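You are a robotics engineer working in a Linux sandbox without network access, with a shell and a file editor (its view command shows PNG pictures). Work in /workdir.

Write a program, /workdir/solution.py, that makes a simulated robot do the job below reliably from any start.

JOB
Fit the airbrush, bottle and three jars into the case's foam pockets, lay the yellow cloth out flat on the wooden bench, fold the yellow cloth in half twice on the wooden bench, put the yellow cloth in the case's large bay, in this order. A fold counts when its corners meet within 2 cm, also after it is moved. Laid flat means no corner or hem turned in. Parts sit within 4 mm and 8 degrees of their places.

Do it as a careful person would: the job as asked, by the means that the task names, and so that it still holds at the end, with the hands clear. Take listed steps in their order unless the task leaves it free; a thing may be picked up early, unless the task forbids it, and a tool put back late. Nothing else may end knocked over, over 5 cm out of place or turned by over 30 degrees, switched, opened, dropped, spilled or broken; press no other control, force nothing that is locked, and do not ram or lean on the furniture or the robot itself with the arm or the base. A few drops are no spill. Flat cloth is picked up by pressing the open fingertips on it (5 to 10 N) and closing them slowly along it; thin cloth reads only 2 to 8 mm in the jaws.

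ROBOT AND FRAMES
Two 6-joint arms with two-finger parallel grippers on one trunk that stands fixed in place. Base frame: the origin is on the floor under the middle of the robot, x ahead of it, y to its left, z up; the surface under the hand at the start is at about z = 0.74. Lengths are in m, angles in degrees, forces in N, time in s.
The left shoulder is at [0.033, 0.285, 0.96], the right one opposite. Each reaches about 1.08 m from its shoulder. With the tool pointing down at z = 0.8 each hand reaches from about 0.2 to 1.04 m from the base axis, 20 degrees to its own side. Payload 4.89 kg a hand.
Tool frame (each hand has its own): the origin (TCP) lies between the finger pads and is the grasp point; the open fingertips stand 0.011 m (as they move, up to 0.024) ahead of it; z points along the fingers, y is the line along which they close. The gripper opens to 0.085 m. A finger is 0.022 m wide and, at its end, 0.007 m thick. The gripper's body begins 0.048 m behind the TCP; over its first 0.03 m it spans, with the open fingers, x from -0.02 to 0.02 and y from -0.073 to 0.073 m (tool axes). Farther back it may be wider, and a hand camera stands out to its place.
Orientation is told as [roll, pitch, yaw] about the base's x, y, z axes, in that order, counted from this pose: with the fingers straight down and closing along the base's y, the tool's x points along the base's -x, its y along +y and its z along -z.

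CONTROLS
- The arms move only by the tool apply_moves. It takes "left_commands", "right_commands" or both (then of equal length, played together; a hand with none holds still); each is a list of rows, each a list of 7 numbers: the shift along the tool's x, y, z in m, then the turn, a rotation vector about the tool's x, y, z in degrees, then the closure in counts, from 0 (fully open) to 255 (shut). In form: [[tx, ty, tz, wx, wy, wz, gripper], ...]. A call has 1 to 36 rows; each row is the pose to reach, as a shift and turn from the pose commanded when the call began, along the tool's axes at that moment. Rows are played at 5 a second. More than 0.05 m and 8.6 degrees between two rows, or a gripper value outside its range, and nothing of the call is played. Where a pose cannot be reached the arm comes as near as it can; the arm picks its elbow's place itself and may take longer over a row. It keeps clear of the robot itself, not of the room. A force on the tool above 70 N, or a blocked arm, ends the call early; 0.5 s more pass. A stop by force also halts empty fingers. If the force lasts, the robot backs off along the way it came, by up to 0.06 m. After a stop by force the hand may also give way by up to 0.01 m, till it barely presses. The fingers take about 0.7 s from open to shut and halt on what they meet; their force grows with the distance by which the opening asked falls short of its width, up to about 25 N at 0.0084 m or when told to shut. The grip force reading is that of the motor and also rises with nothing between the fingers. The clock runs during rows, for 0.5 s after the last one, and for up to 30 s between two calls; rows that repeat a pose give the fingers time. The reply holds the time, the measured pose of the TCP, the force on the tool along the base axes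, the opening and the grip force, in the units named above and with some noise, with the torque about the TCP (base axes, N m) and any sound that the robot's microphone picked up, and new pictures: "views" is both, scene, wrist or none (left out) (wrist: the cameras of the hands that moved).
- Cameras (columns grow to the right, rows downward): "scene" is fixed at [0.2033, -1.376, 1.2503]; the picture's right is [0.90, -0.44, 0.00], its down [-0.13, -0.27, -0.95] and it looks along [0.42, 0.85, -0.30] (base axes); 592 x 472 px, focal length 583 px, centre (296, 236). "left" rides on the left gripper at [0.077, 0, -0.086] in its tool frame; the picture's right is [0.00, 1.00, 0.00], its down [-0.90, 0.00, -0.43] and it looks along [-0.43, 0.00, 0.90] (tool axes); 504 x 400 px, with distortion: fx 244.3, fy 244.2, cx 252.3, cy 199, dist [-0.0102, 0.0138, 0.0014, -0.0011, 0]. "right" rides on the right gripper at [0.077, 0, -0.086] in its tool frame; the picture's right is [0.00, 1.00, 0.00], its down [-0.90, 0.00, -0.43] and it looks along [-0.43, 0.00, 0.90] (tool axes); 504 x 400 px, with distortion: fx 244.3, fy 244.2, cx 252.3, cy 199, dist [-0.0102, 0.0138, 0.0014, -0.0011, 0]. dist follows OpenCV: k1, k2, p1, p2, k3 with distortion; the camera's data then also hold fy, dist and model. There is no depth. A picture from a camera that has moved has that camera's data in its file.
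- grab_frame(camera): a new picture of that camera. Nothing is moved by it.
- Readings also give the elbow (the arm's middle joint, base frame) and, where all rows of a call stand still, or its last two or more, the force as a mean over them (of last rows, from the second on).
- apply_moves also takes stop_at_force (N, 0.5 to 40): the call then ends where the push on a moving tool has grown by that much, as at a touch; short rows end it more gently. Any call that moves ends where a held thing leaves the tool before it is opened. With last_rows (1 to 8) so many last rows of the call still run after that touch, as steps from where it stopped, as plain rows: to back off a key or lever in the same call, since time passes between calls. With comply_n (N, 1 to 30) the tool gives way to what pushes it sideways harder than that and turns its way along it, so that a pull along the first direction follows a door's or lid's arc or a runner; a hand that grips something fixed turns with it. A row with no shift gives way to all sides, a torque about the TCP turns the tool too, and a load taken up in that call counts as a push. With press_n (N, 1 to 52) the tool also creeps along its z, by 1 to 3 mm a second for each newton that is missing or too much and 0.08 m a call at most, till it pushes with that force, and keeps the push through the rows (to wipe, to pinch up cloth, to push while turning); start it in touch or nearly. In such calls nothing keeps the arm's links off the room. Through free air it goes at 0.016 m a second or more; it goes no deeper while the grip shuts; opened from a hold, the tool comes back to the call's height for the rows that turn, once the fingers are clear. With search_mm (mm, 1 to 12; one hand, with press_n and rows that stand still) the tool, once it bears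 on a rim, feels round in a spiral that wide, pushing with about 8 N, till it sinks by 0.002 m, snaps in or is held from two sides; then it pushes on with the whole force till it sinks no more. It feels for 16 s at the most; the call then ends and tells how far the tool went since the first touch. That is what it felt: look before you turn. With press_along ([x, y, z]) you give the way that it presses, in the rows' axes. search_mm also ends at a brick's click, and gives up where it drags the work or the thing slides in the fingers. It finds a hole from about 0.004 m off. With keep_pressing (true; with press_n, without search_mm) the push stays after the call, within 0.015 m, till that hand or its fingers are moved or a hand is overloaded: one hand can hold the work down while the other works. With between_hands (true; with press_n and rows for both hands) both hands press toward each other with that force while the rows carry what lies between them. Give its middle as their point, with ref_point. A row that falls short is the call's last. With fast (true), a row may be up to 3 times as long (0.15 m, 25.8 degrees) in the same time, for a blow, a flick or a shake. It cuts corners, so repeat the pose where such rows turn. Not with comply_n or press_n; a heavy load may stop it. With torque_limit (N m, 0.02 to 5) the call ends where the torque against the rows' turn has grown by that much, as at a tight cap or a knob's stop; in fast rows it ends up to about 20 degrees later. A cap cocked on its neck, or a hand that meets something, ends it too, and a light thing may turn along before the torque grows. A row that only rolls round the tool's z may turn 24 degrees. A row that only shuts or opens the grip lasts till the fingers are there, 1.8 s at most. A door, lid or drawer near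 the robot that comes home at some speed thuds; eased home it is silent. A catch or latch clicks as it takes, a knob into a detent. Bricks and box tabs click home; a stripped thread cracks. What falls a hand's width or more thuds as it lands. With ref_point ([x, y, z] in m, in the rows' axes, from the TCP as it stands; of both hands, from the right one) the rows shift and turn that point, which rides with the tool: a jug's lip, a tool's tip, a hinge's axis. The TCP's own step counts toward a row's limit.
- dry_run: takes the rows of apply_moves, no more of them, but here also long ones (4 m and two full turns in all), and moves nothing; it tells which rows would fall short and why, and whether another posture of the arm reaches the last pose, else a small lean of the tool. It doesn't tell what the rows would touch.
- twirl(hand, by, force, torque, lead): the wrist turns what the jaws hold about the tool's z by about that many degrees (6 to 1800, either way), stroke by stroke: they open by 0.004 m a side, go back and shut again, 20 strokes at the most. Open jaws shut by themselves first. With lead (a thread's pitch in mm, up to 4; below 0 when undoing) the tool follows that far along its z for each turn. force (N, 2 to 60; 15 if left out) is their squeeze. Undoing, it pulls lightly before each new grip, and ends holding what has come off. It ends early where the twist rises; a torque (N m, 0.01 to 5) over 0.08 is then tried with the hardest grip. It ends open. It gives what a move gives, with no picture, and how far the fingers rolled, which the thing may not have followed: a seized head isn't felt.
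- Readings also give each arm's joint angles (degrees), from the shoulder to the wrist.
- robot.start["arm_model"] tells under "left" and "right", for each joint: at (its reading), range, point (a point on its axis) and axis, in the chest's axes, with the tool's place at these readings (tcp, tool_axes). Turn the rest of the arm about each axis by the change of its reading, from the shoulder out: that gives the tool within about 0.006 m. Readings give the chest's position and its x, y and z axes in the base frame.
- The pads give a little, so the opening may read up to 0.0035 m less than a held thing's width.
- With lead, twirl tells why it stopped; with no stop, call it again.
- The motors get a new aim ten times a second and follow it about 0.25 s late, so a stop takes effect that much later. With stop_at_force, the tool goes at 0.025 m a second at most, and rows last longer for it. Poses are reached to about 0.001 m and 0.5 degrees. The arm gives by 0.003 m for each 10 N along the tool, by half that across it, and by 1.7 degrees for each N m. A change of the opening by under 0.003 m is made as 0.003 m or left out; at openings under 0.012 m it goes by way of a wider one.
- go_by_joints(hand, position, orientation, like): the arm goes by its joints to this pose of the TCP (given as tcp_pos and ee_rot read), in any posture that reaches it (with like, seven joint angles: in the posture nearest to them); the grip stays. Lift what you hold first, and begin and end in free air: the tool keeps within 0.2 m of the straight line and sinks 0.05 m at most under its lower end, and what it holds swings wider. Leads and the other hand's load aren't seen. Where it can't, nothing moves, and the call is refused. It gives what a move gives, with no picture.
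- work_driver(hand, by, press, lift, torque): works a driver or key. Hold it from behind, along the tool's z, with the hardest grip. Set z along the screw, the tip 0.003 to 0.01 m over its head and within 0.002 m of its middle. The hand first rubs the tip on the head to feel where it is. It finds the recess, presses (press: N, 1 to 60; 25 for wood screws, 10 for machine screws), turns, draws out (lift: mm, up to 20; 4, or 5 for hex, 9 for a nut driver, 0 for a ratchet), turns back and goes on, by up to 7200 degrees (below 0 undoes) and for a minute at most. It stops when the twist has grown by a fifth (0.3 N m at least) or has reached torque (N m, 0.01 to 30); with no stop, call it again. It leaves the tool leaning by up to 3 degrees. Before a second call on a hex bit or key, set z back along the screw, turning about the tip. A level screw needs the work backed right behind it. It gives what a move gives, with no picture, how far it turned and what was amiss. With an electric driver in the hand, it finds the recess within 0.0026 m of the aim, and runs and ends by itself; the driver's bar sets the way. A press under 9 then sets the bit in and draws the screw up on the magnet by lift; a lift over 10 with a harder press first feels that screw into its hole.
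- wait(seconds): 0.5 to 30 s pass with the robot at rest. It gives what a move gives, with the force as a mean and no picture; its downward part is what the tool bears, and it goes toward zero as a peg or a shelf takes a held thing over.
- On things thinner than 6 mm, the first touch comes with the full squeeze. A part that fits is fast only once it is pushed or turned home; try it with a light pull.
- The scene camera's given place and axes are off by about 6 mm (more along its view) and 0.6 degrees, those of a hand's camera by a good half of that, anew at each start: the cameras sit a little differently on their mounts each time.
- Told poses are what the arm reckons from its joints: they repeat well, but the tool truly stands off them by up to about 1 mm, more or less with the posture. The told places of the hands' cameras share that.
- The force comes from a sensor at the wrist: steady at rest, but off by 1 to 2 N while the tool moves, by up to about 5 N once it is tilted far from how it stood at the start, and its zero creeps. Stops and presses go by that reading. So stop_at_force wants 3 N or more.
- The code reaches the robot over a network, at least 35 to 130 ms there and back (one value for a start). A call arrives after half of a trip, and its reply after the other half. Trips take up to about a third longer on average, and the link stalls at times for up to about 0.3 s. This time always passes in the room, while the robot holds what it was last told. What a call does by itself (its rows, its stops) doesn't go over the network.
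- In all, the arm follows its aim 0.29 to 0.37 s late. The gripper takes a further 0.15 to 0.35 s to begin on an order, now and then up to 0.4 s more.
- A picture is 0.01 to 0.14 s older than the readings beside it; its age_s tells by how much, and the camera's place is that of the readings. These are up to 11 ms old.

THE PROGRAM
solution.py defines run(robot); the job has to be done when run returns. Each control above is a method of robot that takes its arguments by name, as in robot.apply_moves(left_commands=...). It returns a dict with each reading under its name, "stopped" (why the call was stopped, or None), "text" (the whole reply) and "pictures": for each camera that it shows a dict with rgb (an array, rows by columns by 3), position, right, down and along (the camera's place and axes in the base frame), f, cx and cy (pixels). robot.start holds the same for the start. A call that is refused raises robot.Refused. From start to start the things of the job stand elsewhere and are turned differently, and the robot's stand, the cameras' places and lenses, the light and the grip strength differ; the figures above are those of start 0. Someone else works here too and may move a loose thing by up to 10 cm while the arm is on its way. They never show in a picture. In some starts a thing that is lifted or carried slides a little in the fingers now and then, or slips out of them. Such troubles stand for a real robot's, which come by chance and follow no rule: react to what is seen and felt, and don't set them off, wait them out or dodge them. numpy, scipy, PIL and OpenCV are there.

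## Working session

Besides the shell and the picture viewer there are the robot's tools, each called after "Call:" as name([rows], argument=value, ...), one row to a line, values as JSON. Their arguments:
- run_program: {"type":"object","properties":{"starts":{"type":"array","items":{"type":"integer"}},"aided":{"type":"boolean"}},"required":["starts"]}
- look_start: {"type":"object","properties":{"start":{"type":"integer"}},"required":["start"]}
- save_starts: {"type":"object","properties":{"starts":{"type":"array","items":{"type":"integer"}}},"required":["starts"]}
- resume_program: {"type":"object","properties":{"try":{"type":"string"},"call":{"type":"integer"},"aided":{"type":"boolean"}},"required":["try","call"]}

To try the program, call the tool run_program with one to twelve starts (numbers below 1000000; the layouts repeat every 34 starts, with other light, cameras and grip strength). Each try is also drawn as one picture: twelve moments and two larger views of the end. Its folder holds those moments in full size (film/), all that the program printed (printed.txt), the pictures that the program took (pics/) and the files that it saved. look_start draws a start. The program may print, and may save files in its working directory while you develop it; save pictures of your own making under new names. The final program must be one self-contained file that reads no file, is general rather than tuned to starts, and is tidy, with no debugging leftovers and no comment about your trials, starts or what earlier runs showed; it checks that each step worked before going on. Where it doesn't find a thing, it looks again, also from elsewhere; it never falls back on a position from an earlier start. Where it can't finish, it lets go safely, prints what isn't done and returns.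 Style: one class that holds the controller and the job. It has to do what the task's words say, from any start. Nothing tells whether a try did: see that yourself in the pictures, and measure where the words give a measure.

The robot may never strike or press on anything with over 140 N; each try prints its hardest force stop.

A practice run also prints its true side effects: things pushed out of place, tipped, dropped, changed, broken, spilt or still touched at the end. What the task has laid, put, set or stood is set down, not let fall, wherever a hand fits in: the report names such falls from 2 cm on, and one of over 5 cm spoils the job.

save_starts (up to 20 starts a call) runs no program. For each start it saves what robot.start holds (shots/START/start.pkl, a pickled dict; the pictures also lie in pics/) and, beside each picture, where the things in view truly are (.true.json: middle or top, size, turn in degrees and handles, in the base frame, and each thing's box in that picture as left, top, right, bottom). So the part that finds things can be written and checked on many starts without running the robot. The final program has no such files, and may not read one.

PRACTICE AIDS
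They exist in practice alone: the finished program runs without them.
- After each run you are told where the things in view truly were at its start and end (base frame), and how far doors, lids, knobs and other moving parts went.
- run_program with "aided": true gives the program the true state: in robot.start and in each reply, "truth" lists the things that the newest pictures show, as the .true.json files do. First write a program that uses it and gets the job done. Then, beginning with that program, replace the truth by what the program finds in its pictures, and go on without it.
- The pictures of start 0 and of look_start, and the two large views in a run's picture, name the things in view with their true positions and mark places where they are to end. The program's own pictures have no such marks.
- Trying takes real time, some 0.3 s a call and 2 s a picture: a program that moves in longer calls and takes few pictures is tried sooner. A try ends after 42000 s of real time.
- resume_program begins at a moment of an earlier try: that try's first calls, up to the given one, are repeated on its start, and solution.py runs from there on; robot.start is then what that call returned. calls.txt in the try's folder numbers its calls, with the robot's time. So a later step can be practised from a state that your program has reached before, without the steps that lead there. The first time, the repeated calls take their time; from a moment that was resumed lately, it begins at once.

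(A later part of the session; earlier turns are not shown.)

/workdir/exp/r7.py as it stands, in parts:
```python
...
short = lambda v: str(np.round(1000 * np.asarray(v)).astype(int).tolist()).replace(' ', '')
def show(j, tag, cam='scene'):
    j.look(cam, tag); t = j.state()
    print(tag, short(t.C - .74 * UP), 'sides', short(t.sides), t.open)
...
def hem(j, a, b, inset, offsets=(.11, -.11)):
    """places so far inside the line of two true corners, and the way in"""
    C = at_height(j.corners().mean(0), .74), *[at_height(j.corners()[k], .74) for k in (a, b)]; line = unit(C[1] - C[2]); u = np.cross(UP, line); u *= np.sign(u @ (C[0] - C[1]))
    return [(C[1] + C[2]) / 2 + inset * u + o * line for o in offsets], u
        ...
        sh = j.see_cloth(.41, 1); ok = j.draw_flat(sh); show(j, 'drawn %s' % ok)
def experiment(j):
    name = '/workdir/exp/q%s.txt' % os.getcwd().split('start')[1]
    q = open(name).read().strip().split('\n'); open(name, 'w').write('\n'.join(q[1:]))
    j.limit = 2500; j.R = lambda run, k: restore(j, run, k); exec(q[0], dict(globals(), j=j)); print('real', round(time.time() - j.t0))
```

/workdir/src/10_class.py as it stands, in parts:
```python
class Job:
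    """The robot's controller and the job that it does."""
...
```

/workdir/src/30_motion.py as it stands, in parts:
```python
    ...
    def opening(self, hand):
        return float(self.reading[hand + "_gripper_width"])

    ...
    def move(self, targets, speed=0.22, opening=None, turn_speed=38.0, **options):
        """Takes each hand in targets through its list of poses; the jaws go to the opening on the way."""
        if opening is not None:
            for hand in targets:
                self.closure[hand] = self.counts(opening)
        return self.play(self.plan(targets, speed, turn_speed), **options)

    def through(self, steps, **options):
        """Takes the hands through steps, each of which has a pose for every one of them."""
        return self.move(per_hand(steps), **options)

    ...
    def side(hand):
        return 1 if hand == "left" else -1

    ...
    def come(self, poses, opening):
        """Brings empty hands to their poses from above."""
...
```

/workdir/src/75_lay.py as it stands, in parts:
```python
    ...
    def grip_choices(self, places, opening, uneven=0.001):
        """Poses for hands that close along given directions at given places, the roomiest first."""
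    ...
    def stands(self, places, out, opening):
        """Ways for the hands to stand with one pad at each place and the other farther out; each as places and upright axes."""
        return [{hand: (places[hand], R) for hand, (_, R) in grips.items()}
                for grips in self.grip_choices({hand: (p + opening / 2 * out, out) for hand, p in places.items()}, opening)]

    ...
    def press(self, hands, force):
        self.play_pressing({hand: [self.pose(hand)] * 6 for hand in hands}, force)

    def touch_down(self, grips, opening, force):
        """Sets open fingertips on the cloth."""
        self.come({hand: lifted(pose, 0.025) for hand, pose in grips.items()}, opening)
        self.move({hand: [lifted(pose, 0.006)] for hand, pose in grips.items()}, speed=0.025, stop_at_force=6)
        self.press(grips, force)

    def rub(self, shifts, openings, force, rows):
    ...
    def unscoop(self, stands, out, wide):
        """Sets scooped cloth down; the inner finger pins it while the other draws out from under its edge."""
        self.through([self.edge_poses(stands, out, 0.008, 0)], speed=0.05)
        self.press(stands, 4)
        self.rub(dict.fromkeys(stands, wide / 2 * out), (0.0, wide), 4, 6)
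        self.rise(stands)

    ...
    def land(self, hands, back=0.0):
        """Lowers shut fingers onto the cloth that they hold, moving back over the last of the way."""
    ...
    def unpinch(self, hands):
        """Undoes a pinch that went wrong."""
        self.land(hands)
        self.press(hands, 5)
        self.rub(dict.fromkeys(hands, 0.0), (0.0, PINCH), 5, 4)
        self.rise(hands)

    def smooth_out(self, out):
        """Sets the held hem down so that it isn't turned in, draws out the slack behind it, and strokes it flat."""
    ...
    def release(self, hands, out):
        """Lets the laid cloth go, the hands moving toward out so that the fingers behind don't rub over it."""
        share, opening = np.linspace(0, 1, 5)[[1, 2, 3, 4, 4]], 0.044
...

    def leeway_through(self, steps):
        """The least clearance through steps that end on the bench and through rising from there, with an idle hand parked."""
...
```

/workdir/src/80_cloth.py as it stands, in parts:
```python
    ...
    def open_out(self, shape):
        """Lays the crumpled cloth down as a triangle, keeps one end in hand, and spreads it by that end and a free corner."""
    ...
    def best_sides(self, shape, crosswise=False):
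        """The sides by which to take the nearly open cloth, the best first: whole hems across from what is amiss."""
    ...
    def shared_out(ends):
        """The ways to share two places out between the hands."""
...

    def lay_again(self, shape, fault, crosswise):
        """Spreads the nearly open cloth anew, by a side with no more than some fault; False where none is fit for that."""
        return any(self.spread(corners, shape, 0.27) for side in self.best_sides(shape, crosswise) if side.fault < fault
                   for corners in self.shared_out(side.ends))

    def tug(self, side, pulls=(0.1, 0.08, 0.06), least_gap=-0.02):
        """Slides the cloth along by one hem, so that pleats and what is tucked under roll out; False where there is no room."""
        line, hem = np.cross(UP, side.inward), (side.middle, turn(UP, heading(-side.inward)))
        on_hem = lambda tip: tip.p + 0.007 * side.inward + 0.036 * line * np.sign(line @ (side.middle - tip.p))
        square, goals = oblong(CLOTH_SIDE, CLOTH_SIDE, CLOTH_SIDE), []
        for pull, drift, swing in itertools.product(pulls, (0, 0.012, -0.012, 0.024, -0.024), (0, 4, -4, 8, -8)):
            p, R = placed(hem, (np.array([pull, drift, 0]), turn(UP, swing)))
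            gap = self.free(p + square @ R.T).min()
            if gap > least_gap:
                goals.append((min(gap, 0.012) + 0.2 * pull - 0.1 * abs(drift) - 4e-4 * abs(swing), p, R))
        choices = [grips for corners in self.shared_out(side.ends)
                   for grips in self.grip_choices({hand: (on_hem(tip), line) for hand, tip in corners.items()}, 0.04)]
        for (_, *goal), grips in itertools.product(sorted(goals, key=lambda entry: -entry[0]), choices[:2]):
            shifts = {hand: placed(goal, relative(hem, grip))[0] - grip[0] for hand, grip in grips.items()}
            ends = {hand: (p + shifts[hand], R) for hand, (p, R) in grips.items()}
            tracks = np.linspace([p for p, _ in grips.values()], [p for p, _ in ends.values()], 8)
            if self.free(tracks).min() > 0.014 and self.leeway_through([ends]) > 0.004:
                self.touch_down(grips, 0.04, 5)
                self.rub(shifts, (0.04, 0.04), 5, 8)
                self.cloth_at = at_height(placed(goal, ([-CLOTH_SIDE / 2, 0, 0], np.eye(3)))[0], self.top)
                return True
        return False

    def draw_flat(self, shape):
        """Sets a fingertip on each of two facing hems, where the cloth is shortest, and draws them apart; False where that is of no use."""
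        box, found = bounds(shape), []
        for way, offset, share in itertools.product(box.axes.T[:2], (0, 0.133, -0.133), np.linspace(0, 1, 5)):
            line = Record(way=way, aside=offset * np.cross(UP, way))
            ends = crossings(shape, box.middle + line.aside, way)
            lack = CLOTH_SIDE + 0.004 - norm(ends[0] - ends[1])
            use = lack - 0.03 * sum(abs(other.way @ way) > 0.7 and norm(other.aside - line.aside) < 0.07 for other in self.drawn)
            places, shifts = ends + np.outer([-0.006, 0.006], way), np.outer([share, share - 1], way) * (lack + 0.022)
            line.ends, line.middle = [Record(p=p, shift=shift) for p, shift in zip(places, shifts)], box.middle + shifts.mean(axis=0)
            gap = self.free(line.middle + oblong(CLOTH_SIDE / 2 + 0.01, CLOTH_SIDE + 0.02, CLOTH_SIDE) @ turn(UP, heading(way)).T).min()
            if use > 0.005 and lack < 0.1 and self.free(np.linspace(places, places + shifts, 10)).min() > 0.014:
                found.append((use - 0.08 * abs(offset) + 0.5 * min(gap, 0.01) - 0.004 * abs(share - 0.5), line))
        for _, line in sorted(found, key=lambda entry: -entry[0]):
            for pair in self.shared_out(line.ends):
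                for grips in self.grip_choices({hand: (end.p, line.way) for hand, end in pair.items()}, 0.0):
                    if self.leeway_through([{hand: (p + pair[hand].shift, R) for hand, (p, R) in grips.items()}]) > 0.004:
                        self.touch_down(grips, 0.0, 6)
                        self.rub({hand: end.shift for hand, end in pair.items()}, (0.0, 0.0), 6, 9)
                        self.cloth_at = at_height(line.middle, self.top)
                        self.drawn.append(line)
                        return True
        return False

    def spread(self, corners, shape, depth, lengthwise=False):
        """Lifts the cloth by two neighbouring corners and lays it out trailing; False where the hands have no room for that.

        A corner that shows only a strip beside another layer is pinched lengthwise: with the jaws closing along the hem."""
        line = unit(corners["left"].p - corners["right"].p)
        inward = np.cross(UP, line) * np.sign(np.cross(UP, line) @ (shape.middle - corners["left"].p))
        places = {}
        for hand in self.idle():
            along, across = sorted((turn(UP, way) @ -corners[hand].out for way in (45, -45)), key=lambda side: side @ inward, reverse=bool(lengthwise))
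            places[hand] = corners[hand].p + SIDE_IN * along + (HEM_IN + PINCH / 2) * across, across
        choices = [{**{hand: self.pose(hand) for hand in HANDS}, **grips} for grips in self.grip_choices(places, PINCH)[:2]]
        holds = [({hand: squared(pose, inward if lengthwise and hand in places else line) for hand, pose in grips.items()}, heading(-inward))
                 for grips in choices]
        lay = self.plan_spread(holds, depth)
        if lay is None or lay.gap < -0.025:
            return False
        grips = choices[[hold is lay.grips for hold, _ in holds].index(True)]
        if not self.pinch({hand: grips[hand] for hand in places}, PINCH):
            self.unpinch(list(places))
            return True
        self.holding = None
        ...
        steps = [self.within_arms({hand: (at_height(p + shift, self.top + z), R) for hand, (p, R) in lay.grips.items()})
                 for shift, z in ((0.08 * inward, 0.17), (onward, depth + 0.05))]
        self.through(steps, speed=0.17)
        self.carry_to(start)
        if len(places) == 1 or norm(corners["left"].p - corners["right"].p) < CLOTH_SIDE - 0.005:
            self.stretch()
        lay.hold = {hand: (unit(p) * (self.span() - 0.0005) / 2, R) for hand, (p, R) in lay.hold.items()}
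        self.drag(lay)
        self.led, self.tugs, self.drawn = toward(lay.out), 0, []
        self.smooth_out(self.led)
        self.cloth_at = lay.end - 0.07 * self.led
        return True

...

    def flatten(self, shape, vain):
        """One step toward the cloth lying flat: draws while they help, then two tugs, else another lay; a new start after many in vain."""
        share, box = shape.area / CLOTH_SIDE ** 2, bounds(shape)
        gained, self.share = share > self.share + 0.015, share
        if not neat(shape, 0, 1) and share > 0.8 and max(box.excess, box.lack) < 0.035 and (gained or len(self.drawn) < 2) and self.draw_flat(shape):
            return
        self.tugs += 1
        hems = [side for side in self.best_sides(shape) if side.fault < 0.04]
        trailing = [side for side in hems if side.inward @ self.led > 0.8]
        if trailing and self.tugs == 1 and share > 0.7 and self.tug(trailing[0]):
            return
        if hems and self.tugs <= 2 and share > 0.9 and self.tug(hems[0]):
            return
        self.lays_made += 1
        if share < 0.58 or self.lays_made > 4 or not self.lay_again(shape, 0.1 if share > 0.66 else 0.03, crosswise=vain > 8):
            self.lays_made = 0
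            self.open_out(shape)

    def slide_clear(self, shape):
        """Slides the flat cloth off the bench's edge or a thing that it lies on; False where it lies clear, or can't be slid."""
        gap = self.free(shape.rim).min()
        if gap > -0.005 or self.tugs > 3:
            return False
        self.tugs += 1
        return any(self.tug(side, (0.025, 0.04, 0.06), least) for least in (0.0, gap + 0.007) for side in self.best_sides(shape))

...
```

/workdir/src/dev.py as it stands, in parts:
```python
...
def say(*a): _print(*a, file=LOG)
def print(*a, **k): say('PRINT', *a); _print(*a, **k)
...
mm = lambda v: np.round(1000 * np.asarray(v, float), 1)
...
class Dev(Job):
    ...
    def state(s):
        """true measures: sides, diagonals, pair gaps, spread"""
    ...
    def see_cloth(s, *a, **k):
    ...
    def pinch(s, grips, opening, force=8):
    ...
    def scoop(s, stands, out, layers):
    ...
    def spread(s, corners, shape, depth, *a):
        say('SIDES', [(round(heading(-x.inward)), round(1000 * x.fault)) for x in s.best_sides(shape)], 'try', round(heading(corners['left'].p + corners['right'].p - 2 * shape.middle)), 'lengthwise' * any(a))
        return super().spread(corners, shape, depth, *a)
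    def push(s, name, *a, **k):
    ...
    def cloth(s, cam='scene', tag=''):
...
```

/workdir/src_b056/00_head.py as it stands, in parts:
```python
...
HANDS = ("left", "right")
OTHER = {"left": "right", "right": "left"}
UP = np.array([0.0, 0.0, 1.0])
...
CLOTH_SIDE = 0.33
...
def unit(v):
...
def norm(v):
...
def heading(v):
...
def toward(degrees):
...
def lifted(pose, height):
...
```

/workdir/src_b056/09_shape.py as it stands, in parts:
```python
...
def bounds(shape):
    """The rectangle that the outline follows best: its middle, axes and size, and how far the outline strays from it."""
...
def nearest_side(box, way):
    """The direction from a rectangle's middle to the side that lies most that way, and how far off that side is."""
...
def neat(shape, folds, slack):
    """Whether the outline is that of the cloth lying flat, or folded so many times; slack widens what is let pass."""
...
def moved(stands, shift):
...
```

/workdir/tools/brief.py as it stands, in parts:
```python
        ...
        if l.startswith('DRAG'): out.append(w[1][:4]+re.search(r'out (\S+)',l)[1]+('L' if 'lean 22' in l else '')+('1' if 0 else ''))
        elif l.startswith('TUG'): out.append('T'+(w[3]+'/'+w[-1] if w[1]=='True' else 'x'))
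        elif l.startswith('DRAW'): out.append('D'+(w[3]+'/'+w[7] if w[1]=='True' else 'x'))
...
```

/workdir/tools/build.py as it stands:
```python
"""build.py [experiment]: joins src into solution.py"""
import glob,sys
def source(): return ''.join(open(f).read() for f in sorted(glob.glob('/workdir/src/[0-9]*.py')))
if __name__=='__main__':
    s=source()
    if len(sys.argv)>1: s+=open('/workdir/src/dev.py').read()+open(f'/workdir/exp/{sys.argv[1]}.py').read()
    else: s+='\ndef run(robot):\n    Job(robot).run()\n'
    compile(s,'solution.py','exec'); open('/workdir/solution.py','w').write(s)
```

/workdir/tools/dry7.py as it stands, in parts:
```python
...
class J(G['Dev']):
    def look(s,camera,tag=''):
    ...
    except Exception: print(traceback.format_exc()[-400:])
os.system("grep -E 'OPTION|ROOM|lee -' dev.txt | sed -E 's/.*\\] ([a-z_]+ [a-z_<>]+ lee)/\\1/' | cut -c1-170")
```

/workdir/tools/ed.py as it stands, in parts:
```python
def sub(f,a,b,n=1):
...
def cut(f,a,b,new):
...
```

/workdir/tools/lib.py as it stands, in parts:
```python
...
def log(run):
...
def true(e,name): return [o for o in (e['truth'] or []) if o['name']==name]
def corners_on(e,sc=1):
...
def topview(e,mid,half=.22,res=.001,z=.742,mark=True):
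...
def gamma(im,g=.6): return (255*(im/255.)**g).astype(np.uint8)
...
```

```bash
cd /workdir; grep -h "look" runs/059_start119/dev.txt runs/060_start117/dev.txt; rm -f v/a.png; timeout 100 python3 - <<'EOF'
exec(open('/workdir/tools/lib.py').read())
rows=[]
for r in ('059_start119','060_start117'):
    L=log(r); ims=[]
    for e in L:
        if e['tag']=='hanging': ims.append(cv2.resize(corners_on(e)[60:400,100:500],(470,400)))
        if e['tag']=='leaned': ims.append(corners_on(e))
    ims.append(cv2.resize(topview(L[-2],true(L[-2],'yellow cloth')[0]['centre'],.21,.001),(400,400)))
    rows.append(np.hstack(ims))
cv2.imwrite('v/a.png',gamma(np.vstack(rows),.8))
EOF
```

```text
  look 0 left see_cloth flip call 3
  look 1 scene hanging call 13
  look 2 left leaned call 18
  look 3 left see_cloth see_cloth call 24
  look 4 left flipped call 26
  look 0 left see_cloth flip call 3
  look 1 scene hanging call 13
  look 2 left leaned call 18
  look 3 left see_cloth see_cloth call 23
  look 4 left flipped call 25
```

View /workdir/v/a.png

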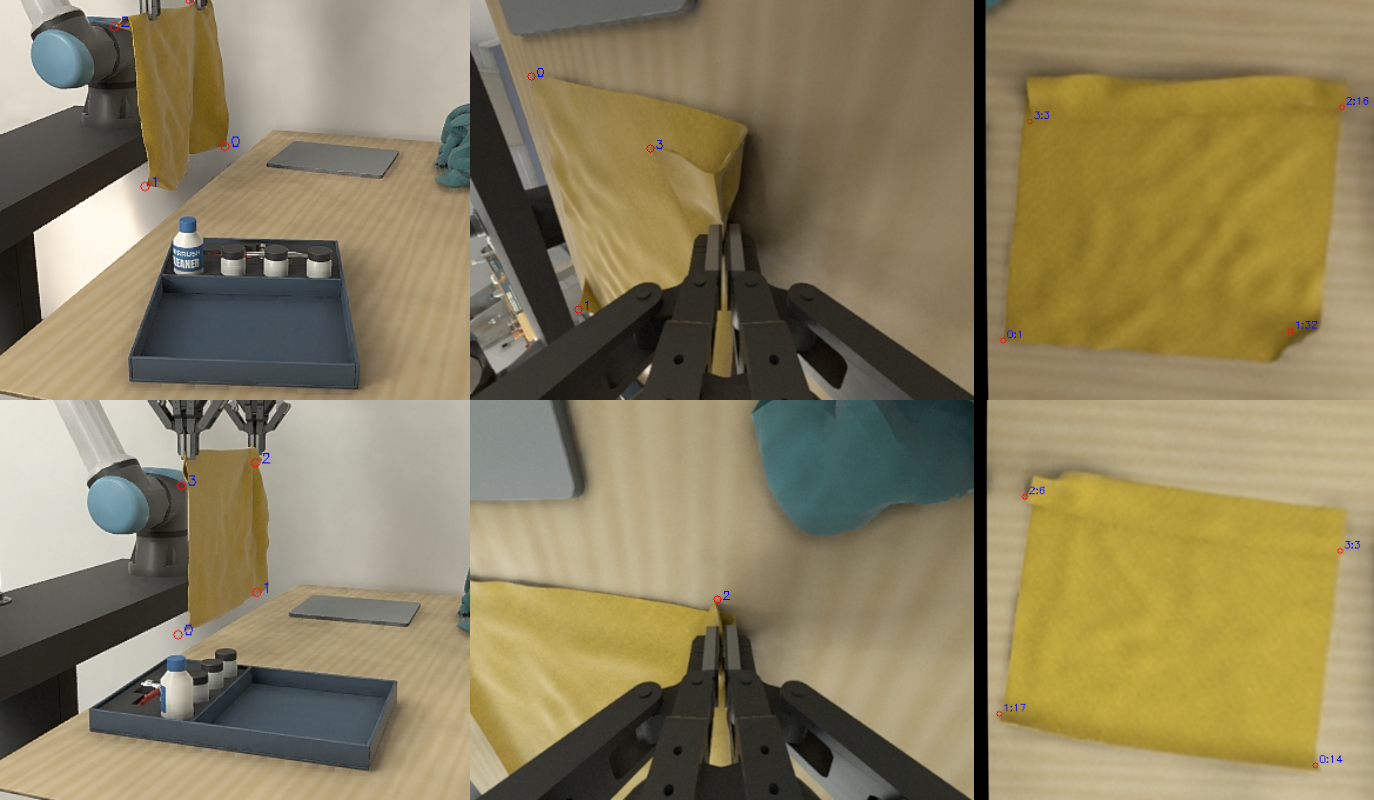

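```bash
cd /workdir && cat src/10_class.py && python3 - <<'EOF'
exec(open('tools/ed.py').read())
sub('75_lay.py','''    def touch_down(self, grips, opening, force):
        """Sets open fingertips on the cloth."""
        self.come({hand: lifted(pose, 0.025) for hand, pose in grips.items()}, opening)
        self.move({hand: [lifted(pose, 0.006)] for hand, pose in grips.items()}, speed=0.025, stop_at_force=6)
        self.press(grips, force)
''','''    def touch_down(self, grips, opening, force, glides=None):
        """Sets open fingertips on the cloth; with glides they come so far close over it, and push over what stands up there."""
        starts = {hand: (p - (glides or {}).get(hand, 0.0), R) for hand, (p, R) in grips.items()}
        self.come(moved(starts, 0.025 * UP), opening)
        self.through([moved(starts, 0.006 * UP)], speed=0.025, stop_at_force=6)
        if glides:
            self.through([moved(grips, 0.005 * UP)], speed=0.05)
        self.press(grips, force)
''')
sub('80_cloth.py','''                    if self.leeway_through([{hand: (p + pair[hand].shift, R) for hand, (p, R) in grips.items()}]) > 0.004:
                        self.touch_down(grips, 0.0, 6)
''','''                    glides = {hand: 0.035 * unit(end.p - pair[OTHER[hand]].p) for hand, end in pair.items()}
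                    if self.leeway_through([{hand: (p - glides[hand], R) for hand, (p, R) in grips.items()},
                                            {hand: (p + pair[hand].shift, R) for hand, (p, R) in grips.items()}]) > 0.004:
                        self.touch_down(grips, 0.0, 6, glides)
''')
sub('80_cloth.py','''    def spread(self, corners, shape, depth, lengthwise=False):''','''    def spread(self, corners, shape, depth, lengthwise=False, over=False):''')
sub('80_cloth.py','''        A corner that shows only a strip beside another layer is pinched lengthwise: with the jaws closing along the hem."""''',
'''        A corner that shows only a strip beside another layer is pinched lengthwise: with the jaws closing along the hem.
        With over, the cloth's other face comes up, and the held hem is left folded back."""''')
sub('80_cloth.py','''for hand, pose in grips.items()}, heading(-inward))
                 for grips in choices]''','''for hand, pose in grips.items()},
                  heading(inward if over else -inward)) for grips in choices]''')
sub('80_cloth.py','''        self.led, self.tugs, self.drawn = toward(lay.out), 0, []
        self.smooth_out(self.led)
        self.cloth_at = lay.end - 0.07 * self.led
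''','''        self.led, self.tugs, self.drawn, self.folded_back = toward(lay.out), 0, [], over
        if over:
            self.land(HANDS, 0.02 * self.led)
            self.release(HANDS, self.led)
        else:
            self.smooth_out(self.led)
        self.cloth_at = lay.end - 0.08 * self.led
''')
cut('80_cloth.py','    def lay_again(self','    def tug(self','''    def lay_again(self, shape, hems, over=False):
        """Spreads the nearly open cloth anew, by the first of some hems that the hands can take; False where there is none."""
        return any(self.spread(corners, shape, 0.27, False, over) for side in hems for corners in self.shared_out(side.ends))

''')
cut('80_cloth.py','    def flatten(self','    def slide_clear(self','''    def flatten(self, shape, vain):
        """One step toward the cloth lying flat: draws while they help, then two tugs, else another lay; a new start after many in vain.

        A crease that tucks a hem under at every lay stands up once the cloth is turned over, and can be stroked flat then."""
        share, box = shape.area / CLOTH_SIDE ** 2, bounds(shape)
        gained, self.share = share > self.share + 0.015, share
        hems = lambda fault, crosswise=False: [side for side in self.best_sides(shape, crosswise) if side.fault < fault]
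        trailing = lambda fault: [side for side in hems(fault) if side.inward @ self.led > 0.8]
        if self.folded_back and self.lay_again(shape, trailing(0.15)):
            return
        if not neat(shape, 0, 1) and share > 0.8 and max(box.excess, box.lack) < 0.035 and (gained or len(self.drawn) < 2) and self.draw_flat(shape):
            return
        self.tugs += 1
        if self.tugs == 1 and share > 0.7 and any(map(self.tug, trailing(0.04)[:1])):
            return
        if self.tugs <= 2 and share > 0.9 and any(map(self.tug, hems(0.04)[:1])):
            return
        self.lays_made += 1
        if self.lays_made % 2 == 0 and share > 0.85 and self.lay_again(shape, hems(0.02), over=True):
            return
        if share < 0.58 or self.lays_made > 5 or not self.lay_again(shape, hems(0.1 if share > 0.66 else 0.03, vain > 8)):
            self.lays_made = 0
            self.open_out(shape)

''')
EOF
```

```text
class Job:
    """The robot's controller and the job that it does."""

    def __init__(self, robot):
        self.robot = robot
        self.reading = dict(robot.start)
        self.closure = {hand: 0 for hand in HANDS}
        self.mount = {camera: np.zeros(6) for camera in HANDS + ("scene",)}
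        self.unladen = dict.fromkeys(HANDS, 0.0)
        self.wood = {}
        self.top = 0.74
        self.bench = Record(near=-9.0, far=9.0, right=-9.0, left=9.0)
        self.boxes = {}
        self.heap = None
        self.case = None
        self.parts = []
        self.packed = set()
        self.held_width = 0.0
        self.homes = {}
        self.case_from = None
        self.cloth_at = None
        self.bitten = []
        self.holding = None
        self.led = np.zeros(3)
        self.tugs = 2
        self.lays_made = 0
        self.drawn = []
        self.share = 0.0
        self.missed = []
        self.arms = {}
        for hand in HANDS:
            self.measure_arm(hand)
```

```bash
cd /workdir && python3 - <<'EOF'
exec(open('tools/ed.py').read())
sub('10_class.py','''        self.lays_made = 0
''','''        self.lays_made = 0
        self.folded_back = False
''')
s=open('src/dev.py').read()
s=s.replace("'lengthwise' * any(a))","'lengthwise' * any(a[:1]), 'over' * any(a[1:]))")
s=s.replace("        return super().spread(corners, shape, depth, *a)","        ok = super().spread(corners, shape, depth, *a)\n        if ok and s.folded_back: say('OVER')\n        return ok")
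open('src/dev.py','w').write(s)
s=open('tools/brief.py').read()
s=s.replace("        elif l.startswith('TUG')","        elif l.startswith('OVER'): out.append('OVER')\n        elif l.startswith('TUG')")
open('tools/brief.py','w').write(s)
s=open('exp/r7.py').read()
s=s.replace("def experiment(",'''def flat_loop(j, n, lays=1):
    j.lays_made, j.tugs, j.share = lays, 2, 2.0; j.drawn = [Record(way=UP, aside=UP)] * 2
    for k in range(n):
        sh = j.see_cloth(.41); t = j.state(); ok = neat(sh, 0, 1); print(k, '%.2f' % (sh.area / .1089), short(t.sides), 'z', short(t.C[:, 2] - .74), ok)
        if ok: return sh
        j.flatten(sh, 0)
def experiment(''')
open('exp/r7.py','w').write(s)
EOF
echo "j.R('056_start117',89); flat_loop(j,7)" > exp/q117.txt; echo "j.R('056_start119',108); flat_loop(j,7)" > exp/q119.txt
python3 tools/build.py r7 && timeout 200 python3 tools/dry7.py 056_start117 89 | cut -c1-150; grep -E "^(SIDES|DRAG|DRAW|TUG|OVER)" /tmp/dry6/dev.txt | cut -c1-140; timeout 200 python3 tools/dry7.py 056_start119 108 | cut -c1-150;  grep -E "^(SIDES|DRAG|DRAW|TUG|OVER)" /tmp/dry6/dev.txt | cut -c1-140
```

```text
0 0.95 [332,294,331,292] z [1,1,1,1] False
1 0.95 [332,294,331,292] z [1,1,1,1] False
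2 0.95 [332,294,331,292] z [1,1,1,1] False
3 0.95 [332,294,331,292] z [1,1,1,1] False
4 0.95 [332,294,331,292] z [1,1,1,1] False
5 0.95 [332,294,331,292] z [1,1,1,1] False
6 0.95 [332,294,331,292] z [1,1,1,1] False
ok
SIDES [(6, 5), (-173, 5), (97, 26), (-84, 32)] try 6  over
DRAG spread ['left', 'right'] end [0.5125 0.125 ] out -180 swing -6 lean 22 gap 0.044
OVER
SIDES [(-173, 3), (6, 7), (97, 27), (-84, 31)] try 6  
DRAG spread ['left', 'right'] end [0.675 0.125] out 0 swing -6 lean 0 gap 0.043
DRAW True way 7 led 0 aside 0.0 by [22, 22] F [np.float64(-0.5), np.float64(-0.5)]
DRAW True way 7 led 0 aside -133.0 by [24, 24] F [np.float64(-0.5), np.float64(-0.5)]
TUG True way -173 led 0 fault 3 by 87 
TUG True way -173 led 0 fault 3 by 88 
SIDES [(-173, 4), (6, 6), (97, 25), (-84, 32)] try -173  
DRAG spread ['left', 'right'] end [0.5125 0.125 ] out -180 swing -7 lean 22 gap 0.044
0 1.00 [282,292,332,334] z [2,1,5,2] False
1 1.00 [282,292,332,334] z [2,1,5,2] False
2 1.00 [282,292,332,334] z [2,1,5,2] False
3 1.00 [282,292,332,334] z [2,1,5,2] False
4 1.00 [282,292,332,334] z [2,1,5,2] False
5 1.00 [282,292,332,334] z [2,1,5,2] False
6 1.00 [282,292,332,334] z [2,1,5,2] False
ok
SIDES [(-178, 3), (92, 3), (-78, 25), (3, 73)] try -176  over
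DRAG spread ['left', 'right'] end [0.675 0.15 ] out 0 swing -2 lean 0 gap 0.039
OVER
SIDES [(-178, 3), (92, 3), (-78, 28), (3, 72)] try -176  
DRAG spread ['left', 'right'] end [0.525 0.15 ] out -180 swing -2 lean 22 gap 0.043
DRAW True way 93 led -180 aside -133.0 by [26, 26] F [np.float64(-0.2), np.float64(-1.1)]
DRAW True way 3 led -180 aside -133.0 by [25, 25] F [np.float64(-0.2), np.float64(-1.1)]
TUG False way -178 led -180 fault 4 by 0 
SIDES [(-178, 4), (92, 2), (-78, 29), (3, 72)] try -176  
DRAG spread ['left', 'right'] end [0.525 0.15 ] out -180 swing -2 lean 22 gap 0.043
DRAW True way 93 led -180 aside -133.0 by [26, 26] F [np.float64(-0.2), np.float64(-1.1)]
DRAW True way 3 led -180 aside -133.0 by [25, 25] F [np.float64(-0.2), np.float64(-1.1)]
```

Call:
resume_program(try="056_start119", call=522, aided=true)

```text
start 119: the program ran to its end; ended at 1166 s after 112 calls; force stops 0; side effects: polish cloth is still touched; picture: runs/061_start119/film.png
truly, at the start (base frame, m): airbrush case middle [0.581, -0.252, 0.755], turned -165.0 degrees; airbrush middle [0.428, 0.506, 0.756], turned -48.0 degrees; mixing jar middle [0.711, 0.419, 0.756], turned -81.0 degrees; mixing jar middle [0.467, 0.288, 0.756], turned 5.0 degrees; mixing jar middle [0.614, 0.507, 0.771], turned 23.0 degrees; cleaner bottle middle [0.589, 0.357, 0.79], turned 179.0 degrees; yellow cloth middle [0.633, 0.134, 0.765], its own corners [[0.607, 0.151, 0.742], [0.653, 0.045, 0.744], [0.642, 0.211, 0.77], [0.608, 0.241, 0.741]], 18% lying open; wooden bench top [0.745, 0.095, 0.74], turned -90.0 degrees; case's large bay top [0.597, -0.315, 0.744], turned -165.0 degrees; teal club t-shirt middle [0.847, 0.482, 0.784], its own corners (two of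 the hem, then the upper outer ends) [[0.753, 0.474, 0.743], [0.858, 0.502, 0.742], [0.766, 0.354, 0.752], [0.778, 0.542, 0.741]], the middle of its top edge [0.957, 0.451, 0.744], 12% lying open; airbrush board middle [0.541, 0.434, 0.744], turned -92.0 degrees
truly, at the end (base frame, m): airbrush case middle [0.58, -0.253, 0.755], turned -165.0 degrees; airbrush middle [0.55, -0.127, 0.759], turned -165.0 degrees; mixing jar middle [0.594, -0.182, 0.775], turned -160.0 degrees; mixing jar middle [0.649, -0.167, 0.775], turned 16.0 degrees; mixing jar middle [0.539, -0.196, 0.775], turned -174.0 degrees; cleaner bottle middle [0.481, -0.209, 0.794], turned -1.0 degrees; yellow cloth middle [0.619, 0.149, 0.742], its own corners [[0.781, 0.316, 0.741], [0.463, 0.306, 0.765], [0.458, -0.019, 0.741], [0.782, -0.016, 0.741]], 99% lying open; wooden bench top [0.745, 0.095, 0.74], turned -90.0 degrees; case's large bay top [0.597, -0.317, 0.744], turned -165.0 degrees; airbrush board middle [0.544, 0.467, 0.744], turned -93.0 degrees; teal club t-shirt middle [0.847, 0.482, 0.784], its own corners (two of the hem, then the upper outer ends) [[0.753, 0.474, 0.743], [0.858, 0.502, 0.742], [0.766, 0.354, 0.752], [0.778, 0.542, 0.741]], the middle of its top edge [0.957, 0.451, 0.744], 12% lying open
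0 1.00 [282,292,332,334] z [2,1,5,2] False
1 0.86 [293,232,334,231] z [1,21,3,5] False
2 0.90 [305,298,337,303] z [1,6,1,1] False
3 0.98 [304,325,334,326] z [1,1,1,1] False
4 1.00 [316,324,332,331] z [1,1,1,1] False
5 0.97 [316,325,296,330] z [1,-1,1,1] False
6 0.98 [317,324,324,328] z [1,30,1,1] False
real 689
```

Call:
resume_program(try="056_start117", call=468, aided=true)

```text
start 117: the program ran to its end; ended at 968 s after 61 calls; force stops 0; side effects: none; picture: runs/062_start117/film.png
truly, at the start (base frame, m): airbrush case middle [0.509, -0.21, 0.755], turned -87.0 degrees; airbrush middle [0.376, 0.407, 0.754], turned -33.0 degrees; mixing jar middle [0.659, 0.483, 0.756], turned 92.0 degrees; mixing jar middle [0.5, 0.583, 0.756], turned 2.0 degrees; mixing jar middle [0.449, 0.517, 0.771], turned -25.0 degrees; cleaner bottle middle [0.596, 0.287, 0.759], turned -180.0 degrees; yellow cloth middle [0.486, 0.148, 0.77], its own corners [[0.464, 0.147, 0.741], [0.546, 0.064, 0.75], [0.505, 0.217, 0.792], [0.466, 0.274, 0.741]], 19% lying open; wooden bench top [0.695, 0.095, 0.74], turned -90.0 degrees; case's large bay top [0.575, -0.207, 0.744], turned -87.0 degrees; airbrush board middle [0.498, 0.445, 0.744], turned -89.0 degrees; teal club t-shirt middle [0.797, 0.482, 0.784], its own corners (two of the hem, then the upper outer ends) [[0.703, 0.474, 0.743], [0.808, 0.502, 0.742], [0.716, 0.354, 0.752], [0.728, 0.542, 0.741]], the middle of its top edge [0.907, 0.451, 0.744], 12% lying open
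truly, at the end (base frame, m): airbrush case middle [0.508, -0.21, 0.755], turned -87.0 degrees; airbrush middle [0.378, -0.212, 0.759], turned -88.0 degrees; mixing jar middle [0.438, -0.126, 0.775], turned 127.0 degrees; mixing jar middle [0.44, -0.182, 0.775], turned 14.0 degrees; mixing jar middle [0.443, -0.238, 0.775], turned -142.0 degrees; cleaner bottle middle [0.444, -0.298, 0.794], turned -121.0 degrees; yellow cloth middle [0.644, 0.129, 0.742], its own corners [[0.47, -0.028, 0.746], [0.49, 0.302, 0.752], [0.807, 0.287, 0.741], [0.796, -0.048, 0.741]], 98% lying open; wooden bench top [0.695, 0.095, 0.74], turned -90.0 degrees; case's large bay top [0.574, -0.207, 0.744], turned -87.0 degrees; hut roof middle [0.618, -0.645, 0.772], turned -90.0 degrees; end wall middle [0.69, -0.645, 0.776], turned -90.0 degrees; door wall middle [0.742, -0.645, 0.776], turned -90.0 degrees; hut parts board middle [0.72, -0.645, 0.75], turned -90.0 degrees
0 0.95 [332,294,331,292] z [1,1,1,1] False
1 0.81 [330,195,334,192] z [3,6,1,15] False
2 0.96 [336,282,333,330] z [6,12,1,1] False
3 1.00 [331,318,335,327] z [6,12,1,1] True
real 336
```

```bash
cd /workdir; timeout 60 python3 tools/brief.py 061; timeout 60 python3 tools/brief.py 062; grep -E "^(SHAPE|PINCH|SIDES)" runs/061_start119/dev.txt | cut -c1-190; rm -f v/a.png; RES=.0014 N=4 timeout 100 python3 tools/t_flat.py 061:119:$(grep "^SHAPE" runs/061_start119/dev.txt | awk '{print $2}' | tail -n +2 | paste -sd,) 062:117:$(grep "^SHAPE" runs/062_start117/dev.txt | awk '{print $2}' | tail -n 2 | paste -sd,)
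```

```text
tart119 #0:1.00 ![282,292,332,334] z [2,1,5,2] False spre0 OVER #4:0.86 ![293,232,334,231] z [1,21,3,5] False spre-180L #8:0.90 ![305,298,337,303] z [1,6,1,1] False D172/0.0 #9:0.98 ![304,325,334,326] z [1,1,1,1] False D81/133.0 #10:1.00 ![316,324,332,331] z [1,1,1,1] False D174/133.0 #11:0.97 ![316,325,296,330] z [1,-1,1,1] False Tx Tx spre0 #15:0.98 ![317,324,324,328] z [1,30,1,1] False D-180/0.0 !
tart117 #0:0.95 ![332,294,331,292] z [1,1,1,1] False spre-180L OVER #4:0.81 ![330,195,334,192] z [3,6,1,15] False spre0 #8:0.96 ![336,282,333,330] z [6,12,1,1] False D177/0.0 #9:1.00 ![331,318,335,327] z [6,12,1,1] True !
SHAPE 0 area 1.00 sure 1.00 size [333.8 329.8] ex 3.5 lack 28.2 blunt [ 4.8  3.6  2.3 39.2] tips [(79, 4), (127, 3), (98, 3), (96, 3)]
SIDES [(-178, 4), (92, 3), (-78, 29), (3, 73)] try -176  over
PINCH spread True [('l', [415.0, 298.0], 3), ('r', [424.0, -2.0], -178)] l c3 [ 14. -22.  48.] w=2.3 | r c2 [17. 10. 38.] w=2.3
SHAPE 4 area 0.86 sure 1.00 size [330.  284.3] ex 17.6 lack 30.9 blunt [ 3.2 39.3  6.3  2.9] tips [(114, 5), (112, 11), (68, 13), (93, 3), (93, 5)]
SIDES [(-175, 25), (-1, 34), (86, 47), (176, 55), (-103, 62)] try 177  
PINCH spread True [('l', [472.0, 314.0], -1), ('r', [495.0, 23.0], -169)] l c0 [ 19. -23.  47.] w=2.3 | r c1 [-17.  24.  17.] w=3.1
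SHAPE 8 area 0.90 sure 1.00 size [334.2 293.7] ex 11.1 lack 18.9 blunt [ 4.6 25.3  0.8  2.2] tips [(90, 10), (87, 5), (91, 4), (94, 6)]
SHAPE 9 area 0.98 sure 1.00 size [326.1 331.5] ex 5.2 lack 21.1 blunt [ 2.8 25.6  1.6  5.9] tips [(98, 11), (90, 4), (91, 3), (92, 4)]
SHAPE 10 area 1.00 sure 1.00 size [332.4 329.8] ex 3.5 lack 15.7 blunt [ 2.4 18.5  3.2  3.2] tips [(102, 6), (90, 4), (94, 4), (92, 4)]
SHAPE 11 area 0.97 sure 1.00 size [328.9 326. ] ex 5.8 lack 23.3 blunt [ 1.5 16.6 23.5  3. ] tips [(106, 7), (90, 9), (92, 3), (91, 5)]
SIDES [(78, 4), (169, 22), (-12, 31), (-100, 38)] try 77  
PINCH spread True [('l', [404.0, 261.0], 78), ('r', [691.0, 197.0], 78)] l c0 [18. 10. 38.] w=2.3 | r c3 [-17.   7.  40.] w=2.3
SHAPE 15 area 0.98 sure 1.00 size [329.8 325.7] ex 5.7 lack 8.4 blunt [12.3  5.2  4.2  0.9] tips [(93, 3), (102, 4), (93, 3), (112, 6)]
```

View /workdir/v/a.png

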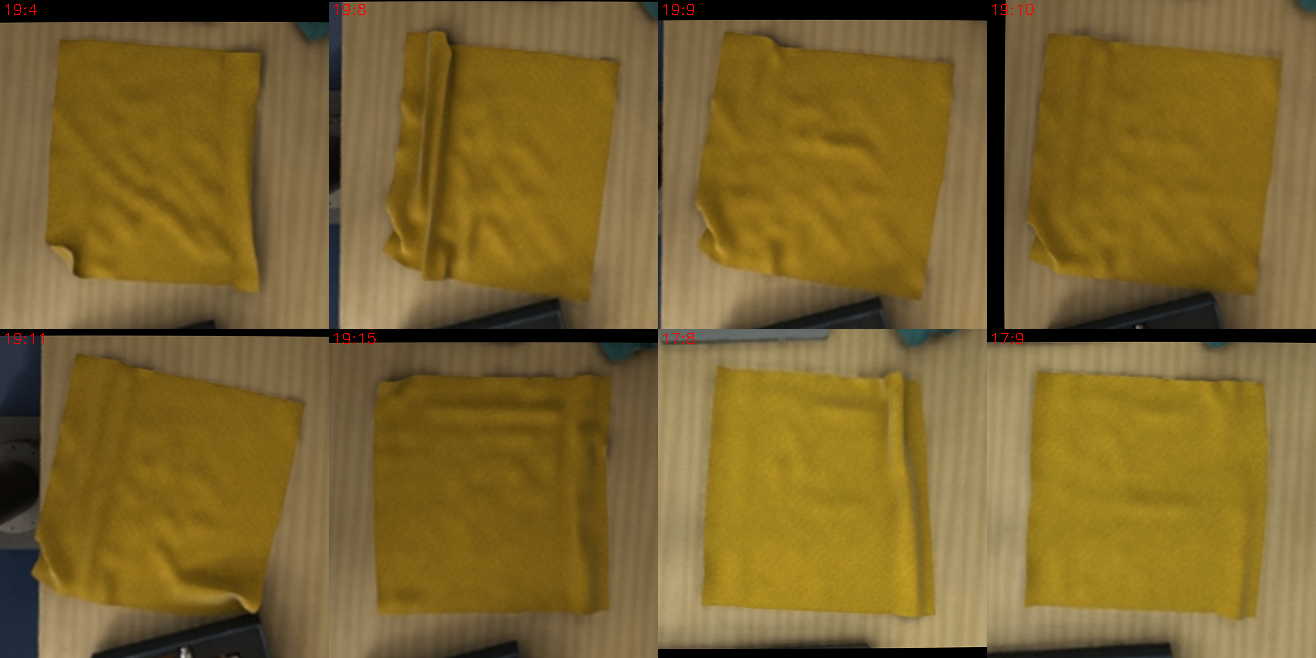

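```bash
cd /workdir && for s in 102 123 104; do grep -E "^(TIP|TOOKTIP)" runs/056_start$s/dev.txt | sed -E 's/np.float64//g' | paste - - | cut -c1-175 | sed -n 3,10p; echo; done; rm -f v/a.png; SC=.55 N=6 timeout 100 python3 tools/t_raw.py 056:102:85,86,87,88,89,92 056:123:112,113,114,115,108,111 056:104:127,128,129,130,135,138
```

```text
TIP right len 0.331 miss 0.004 grip [-31.  -7. 309.] along -83 true [-60.  25. 335.] r c1 [ 46. -11. 115.] w=5.0	TOOKTIP True [(2.6), (5.0)]
TIP left len 0.281 miss 0.002 grip [-44. -29. 259.] along 23 true [ 38.  -8. 238.] l c3 [ 15. -13.  -7.] w=2.6	TOOKTIP True [(2.3), (2.6)]
TIP right len 0.277 miss 0.003 grip [-44. -12. 255.] along -25 true [-46.   3. 273.] r c1 [-32. -12.  76.] w=2.6	TOOKTIP True [(2.3), (2.6)]
TIP left len 0.281 miss 0.002 grip [-54. -28. 259.] along 3 true [ 33. -10. 241.] l c3 [ 13. -14.   6.] w=2.3	TOOKTIP True [(2.3), (2.6)]
TIP right len 0.282 miss 0.001 grip [-49.   1. 260.] along -41 true [-92.  24. 281.] r c1 [-26. -12.  86.] w=2.6	TOOKTIP True [(2.3), (2.6)]
TIP left len 0.277 miss 0.002 grip [-47. -26. 255.] along 46 true [ 46.  22. 229.] l c3 [ 18. -14. -16.] w=2.3	TOOKTIP True [(2.3), (4.0)]
TIP right len 0.288 miss 0.002 grip [-40.  -7. 266.] along -32 true [-84.  27. 287.] r c1 [-25. -13.  79.] w=3.3	TOOKTIP True [(2.3), (3.3)]
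TIP left len 0.260 miss 0.002 grip [ 46.  28. 238.] along 10 true [ 62.  25. 255.] l c1 [ 29. -43.  51.] w=4.3	TOOKTIP True [(4.3), (39.3)]

TIP right len 0.414 miss 0.003 grip [-57. -45. 392.] along -57 true [-66. -32. 421.] r c3 [16.  0. 27.] w=1.9	TOOKTIP False [(85.1), (1.9)]
TIP right len 0.424 miss 0.012 grip [-36.  51. 402.] along 7 true [-32.  60. 427.] r c3 [14.  1. 26.] w=1.9	TOOKTIP True [(1.6), (1.9)]
TIP left len 0.322 miss 0.003 grip [ 54.   3. 300.] along -26 true [-29.  13. 299.] l c1 [-23.  10.  23.] w=3.5	TOOKTIP True [(3.5), (2.9)]
TIP right len 0.281 miss 0.002 grip [-61.  12. 259.] along 70 true [-58.  42. 284.] r c2 [  3. -11.  85.] w=2.9	TOOKTIP False [(84.8), (2.9)]
TIP right len 0.282 miss 0.007 grip [-48.  10. 260.] along -89 true [-53.  46. 283.] r c2 [  0. -13.  85.] w=2.9	TOOKTIP False [(85.1), (2.9)]
TIP right len 0.280 miss 0.011 grip [-48.  12. 258.] along -88 true [-53.  46. 283.] r c2 [ -0. -14.  86.] w=2.9	TOOKTIP False [(84.8), (2.9)]
TIP right len 0.282 miss 0.002 grip [-49.  10. 260.] along -89 true [-54.  47. 282.] r c2 [ -0. -14.  85.] w=2.9	TOOKTIP False [(85.1), (2.9)]
TIP right len 0.281 miss 0.012 grip [-49.  12. 259.] along -90 true [-54.  48. 282.] r c2 [  0. -14.  85.] w=2.9	TOOKTIP False [(85.1), (2.9)]

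TIP right len 0.352 miss 0.003 grip [-18. -29. 330.] along -8 true [ -3. -31. 358.] r c1 [-30.  -8. 153.] w=2.4	TOOKTIP True [(2.7), (2.4)]
TIP left len 0.308 miss 0.002 grip [-31.  29. 286.] along -56 true [  3. -42. 295.] l c0 [10. -0. 11.] w=2.7	TOOKTIP True [(2.7), (2.7)]
TIP right len 0.286 miss 0.002 grip [-55.  13. 264.] along -74 true [-44.  -6. 291.] r c1 [ 8. 35. 91.] w=2.7	TOOKTIP True [(3.2), (2.7)]
TIP left len 0.289 miss 0.006 grip [-60. -12. 267.] along 49 true [  2. -23. 288.] l c3 [20.  1. 26.] w=3.2	TOOKTIP True [(3.2), (5.2)]
TIP right len 0.284 miss 0.001 grip [-35.   3. 262.] along 17 true [-34. -22. 291.] r c1 [-11.  -1.  62.] w=4.4	TOOKTIP True [(2.7), (4.4)]
TIP left len 0.303 miss 0.003 grip [-32.   9. 281.] along -26 true [  6. -11. 306.] l c3 [23. -1. 14.] w=2.7	TOOKTIP True [(2.7), (4.8)]
TIP right len 0.281 miss 0.004 grip [-54.   4. 259.] along -30 true [-67.  10. 289.] r c1 [-1.  7. 66.] w=2.4	TOOKTIP True [(3.2), (2.4)]
TIP right len 0.228 miss 0.006 grip [-49.  18. 206.] along -82 true [-30. -10. 233.] r c1 [-23.  18.  72.] w=4.8	TOOKTIP True [(1.2), (4.8)]
```

View /workdir/v/a.png

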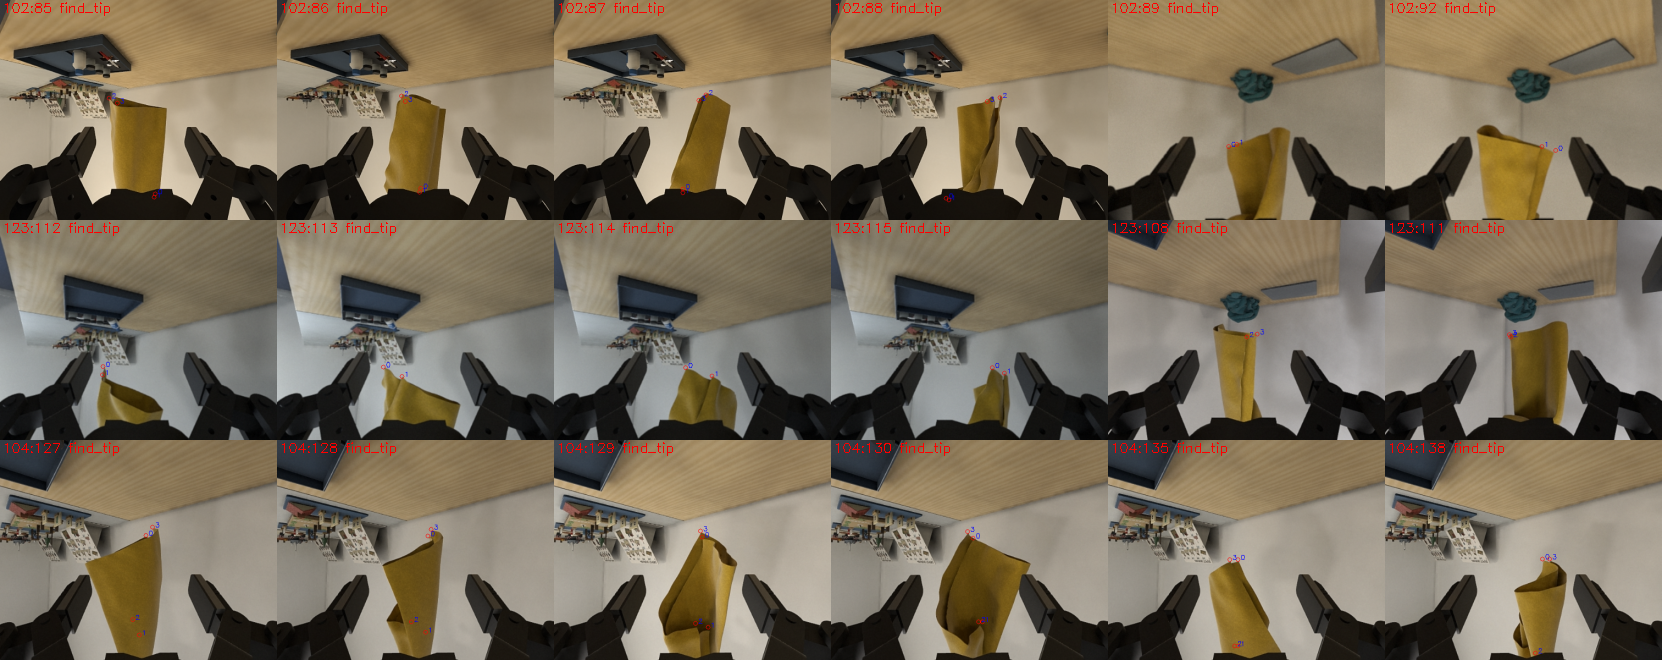

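```bash
cd /workdir && python3 - <<'EOF'
s=open('exp/r7.py').read()
s=s.replace("def experiment(",'''def tops(j, spine, trials):
    sh = Job.see_cloth(j, .41, 1); box = bounds(sh); out, half = nearest_side(box, -spine); along = np.cross(UP, out); show(j, 'folded', 'scene')
    for off, kind, par, inset in trials:
        edge = box.middle + half * out + off * along; t0 = time.time()
        hands = sorted(HANDS, key=lambda h: abs(norm(edge - j.arms[h].base) - .6))
        if kind == 'scoop':
            layers = Record(inset=inset, opening=inset + .008, thick=par, lean=8, force=10, held=0)
            st = next(st for h in hands for st in j.stands({h: edge - inset * out}, out, layers.opening)); h = list(st)[0]
            Job.scoop(j, st, out, layers); w = j.opening(h); j.look(h, 'held'); j.unscoop(st, out, layers.opening - .004)
        else:
            g = next(g for h in hands for g in j.grip_choices({h: (edge - (.014 + inset / 2) * out, out)}, inset)); h = list(g)[0]
            Job.pinch(j, g, inset, par); w = j.opening(h); j.look(h, 'held'); j.unpinch([h])
        print(off, kind, par, inset, h, 'w', mm(w), round(time.time() - t0))
    Job.see_cloth(j, .41, 1); show(j, 'end')
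def experiment(''')
open('exp/r7.py','w').write(s)
EOF
echo "j.R('056_start117',89); sp=Job.fold_once(j,Job.see_cloth(j,.41,1),[]); tops(j,sp[0],[(-.12,'pinch',2,.05),(.12,'scoop',.0003,.041),(-.06,'scoop',.001,.041),(.06,'pinch',2,.025),(0,'scoop',.0006,.022)])" > exp/q117.txt
python3 tools/build.py r7 && timeout 200 python3 tools/dry7.py 056_start117 89 | cut -c1-150
```

```text
folded [[839,-23,1],[804,307,1],[512,277,1],[548,-52,1]] sides [332,294,331,292] 0.93
-0.12 pinch 2 0.05 left w 2.0 0
0.12 scoop 0.0003 0.041 left w 2.0 0
-0.06 scoop 0.001 0.041 left w 2.0 0
0.06 pinch 2 0.025 left w 2.0 0
0 scoop 0.0006 0.022 left w 2.0 0
end [[839,-23,1],[804,307,1],[512,277,1],[548,-52,1]] sides [332,294,331,292] 0.93
ok
```

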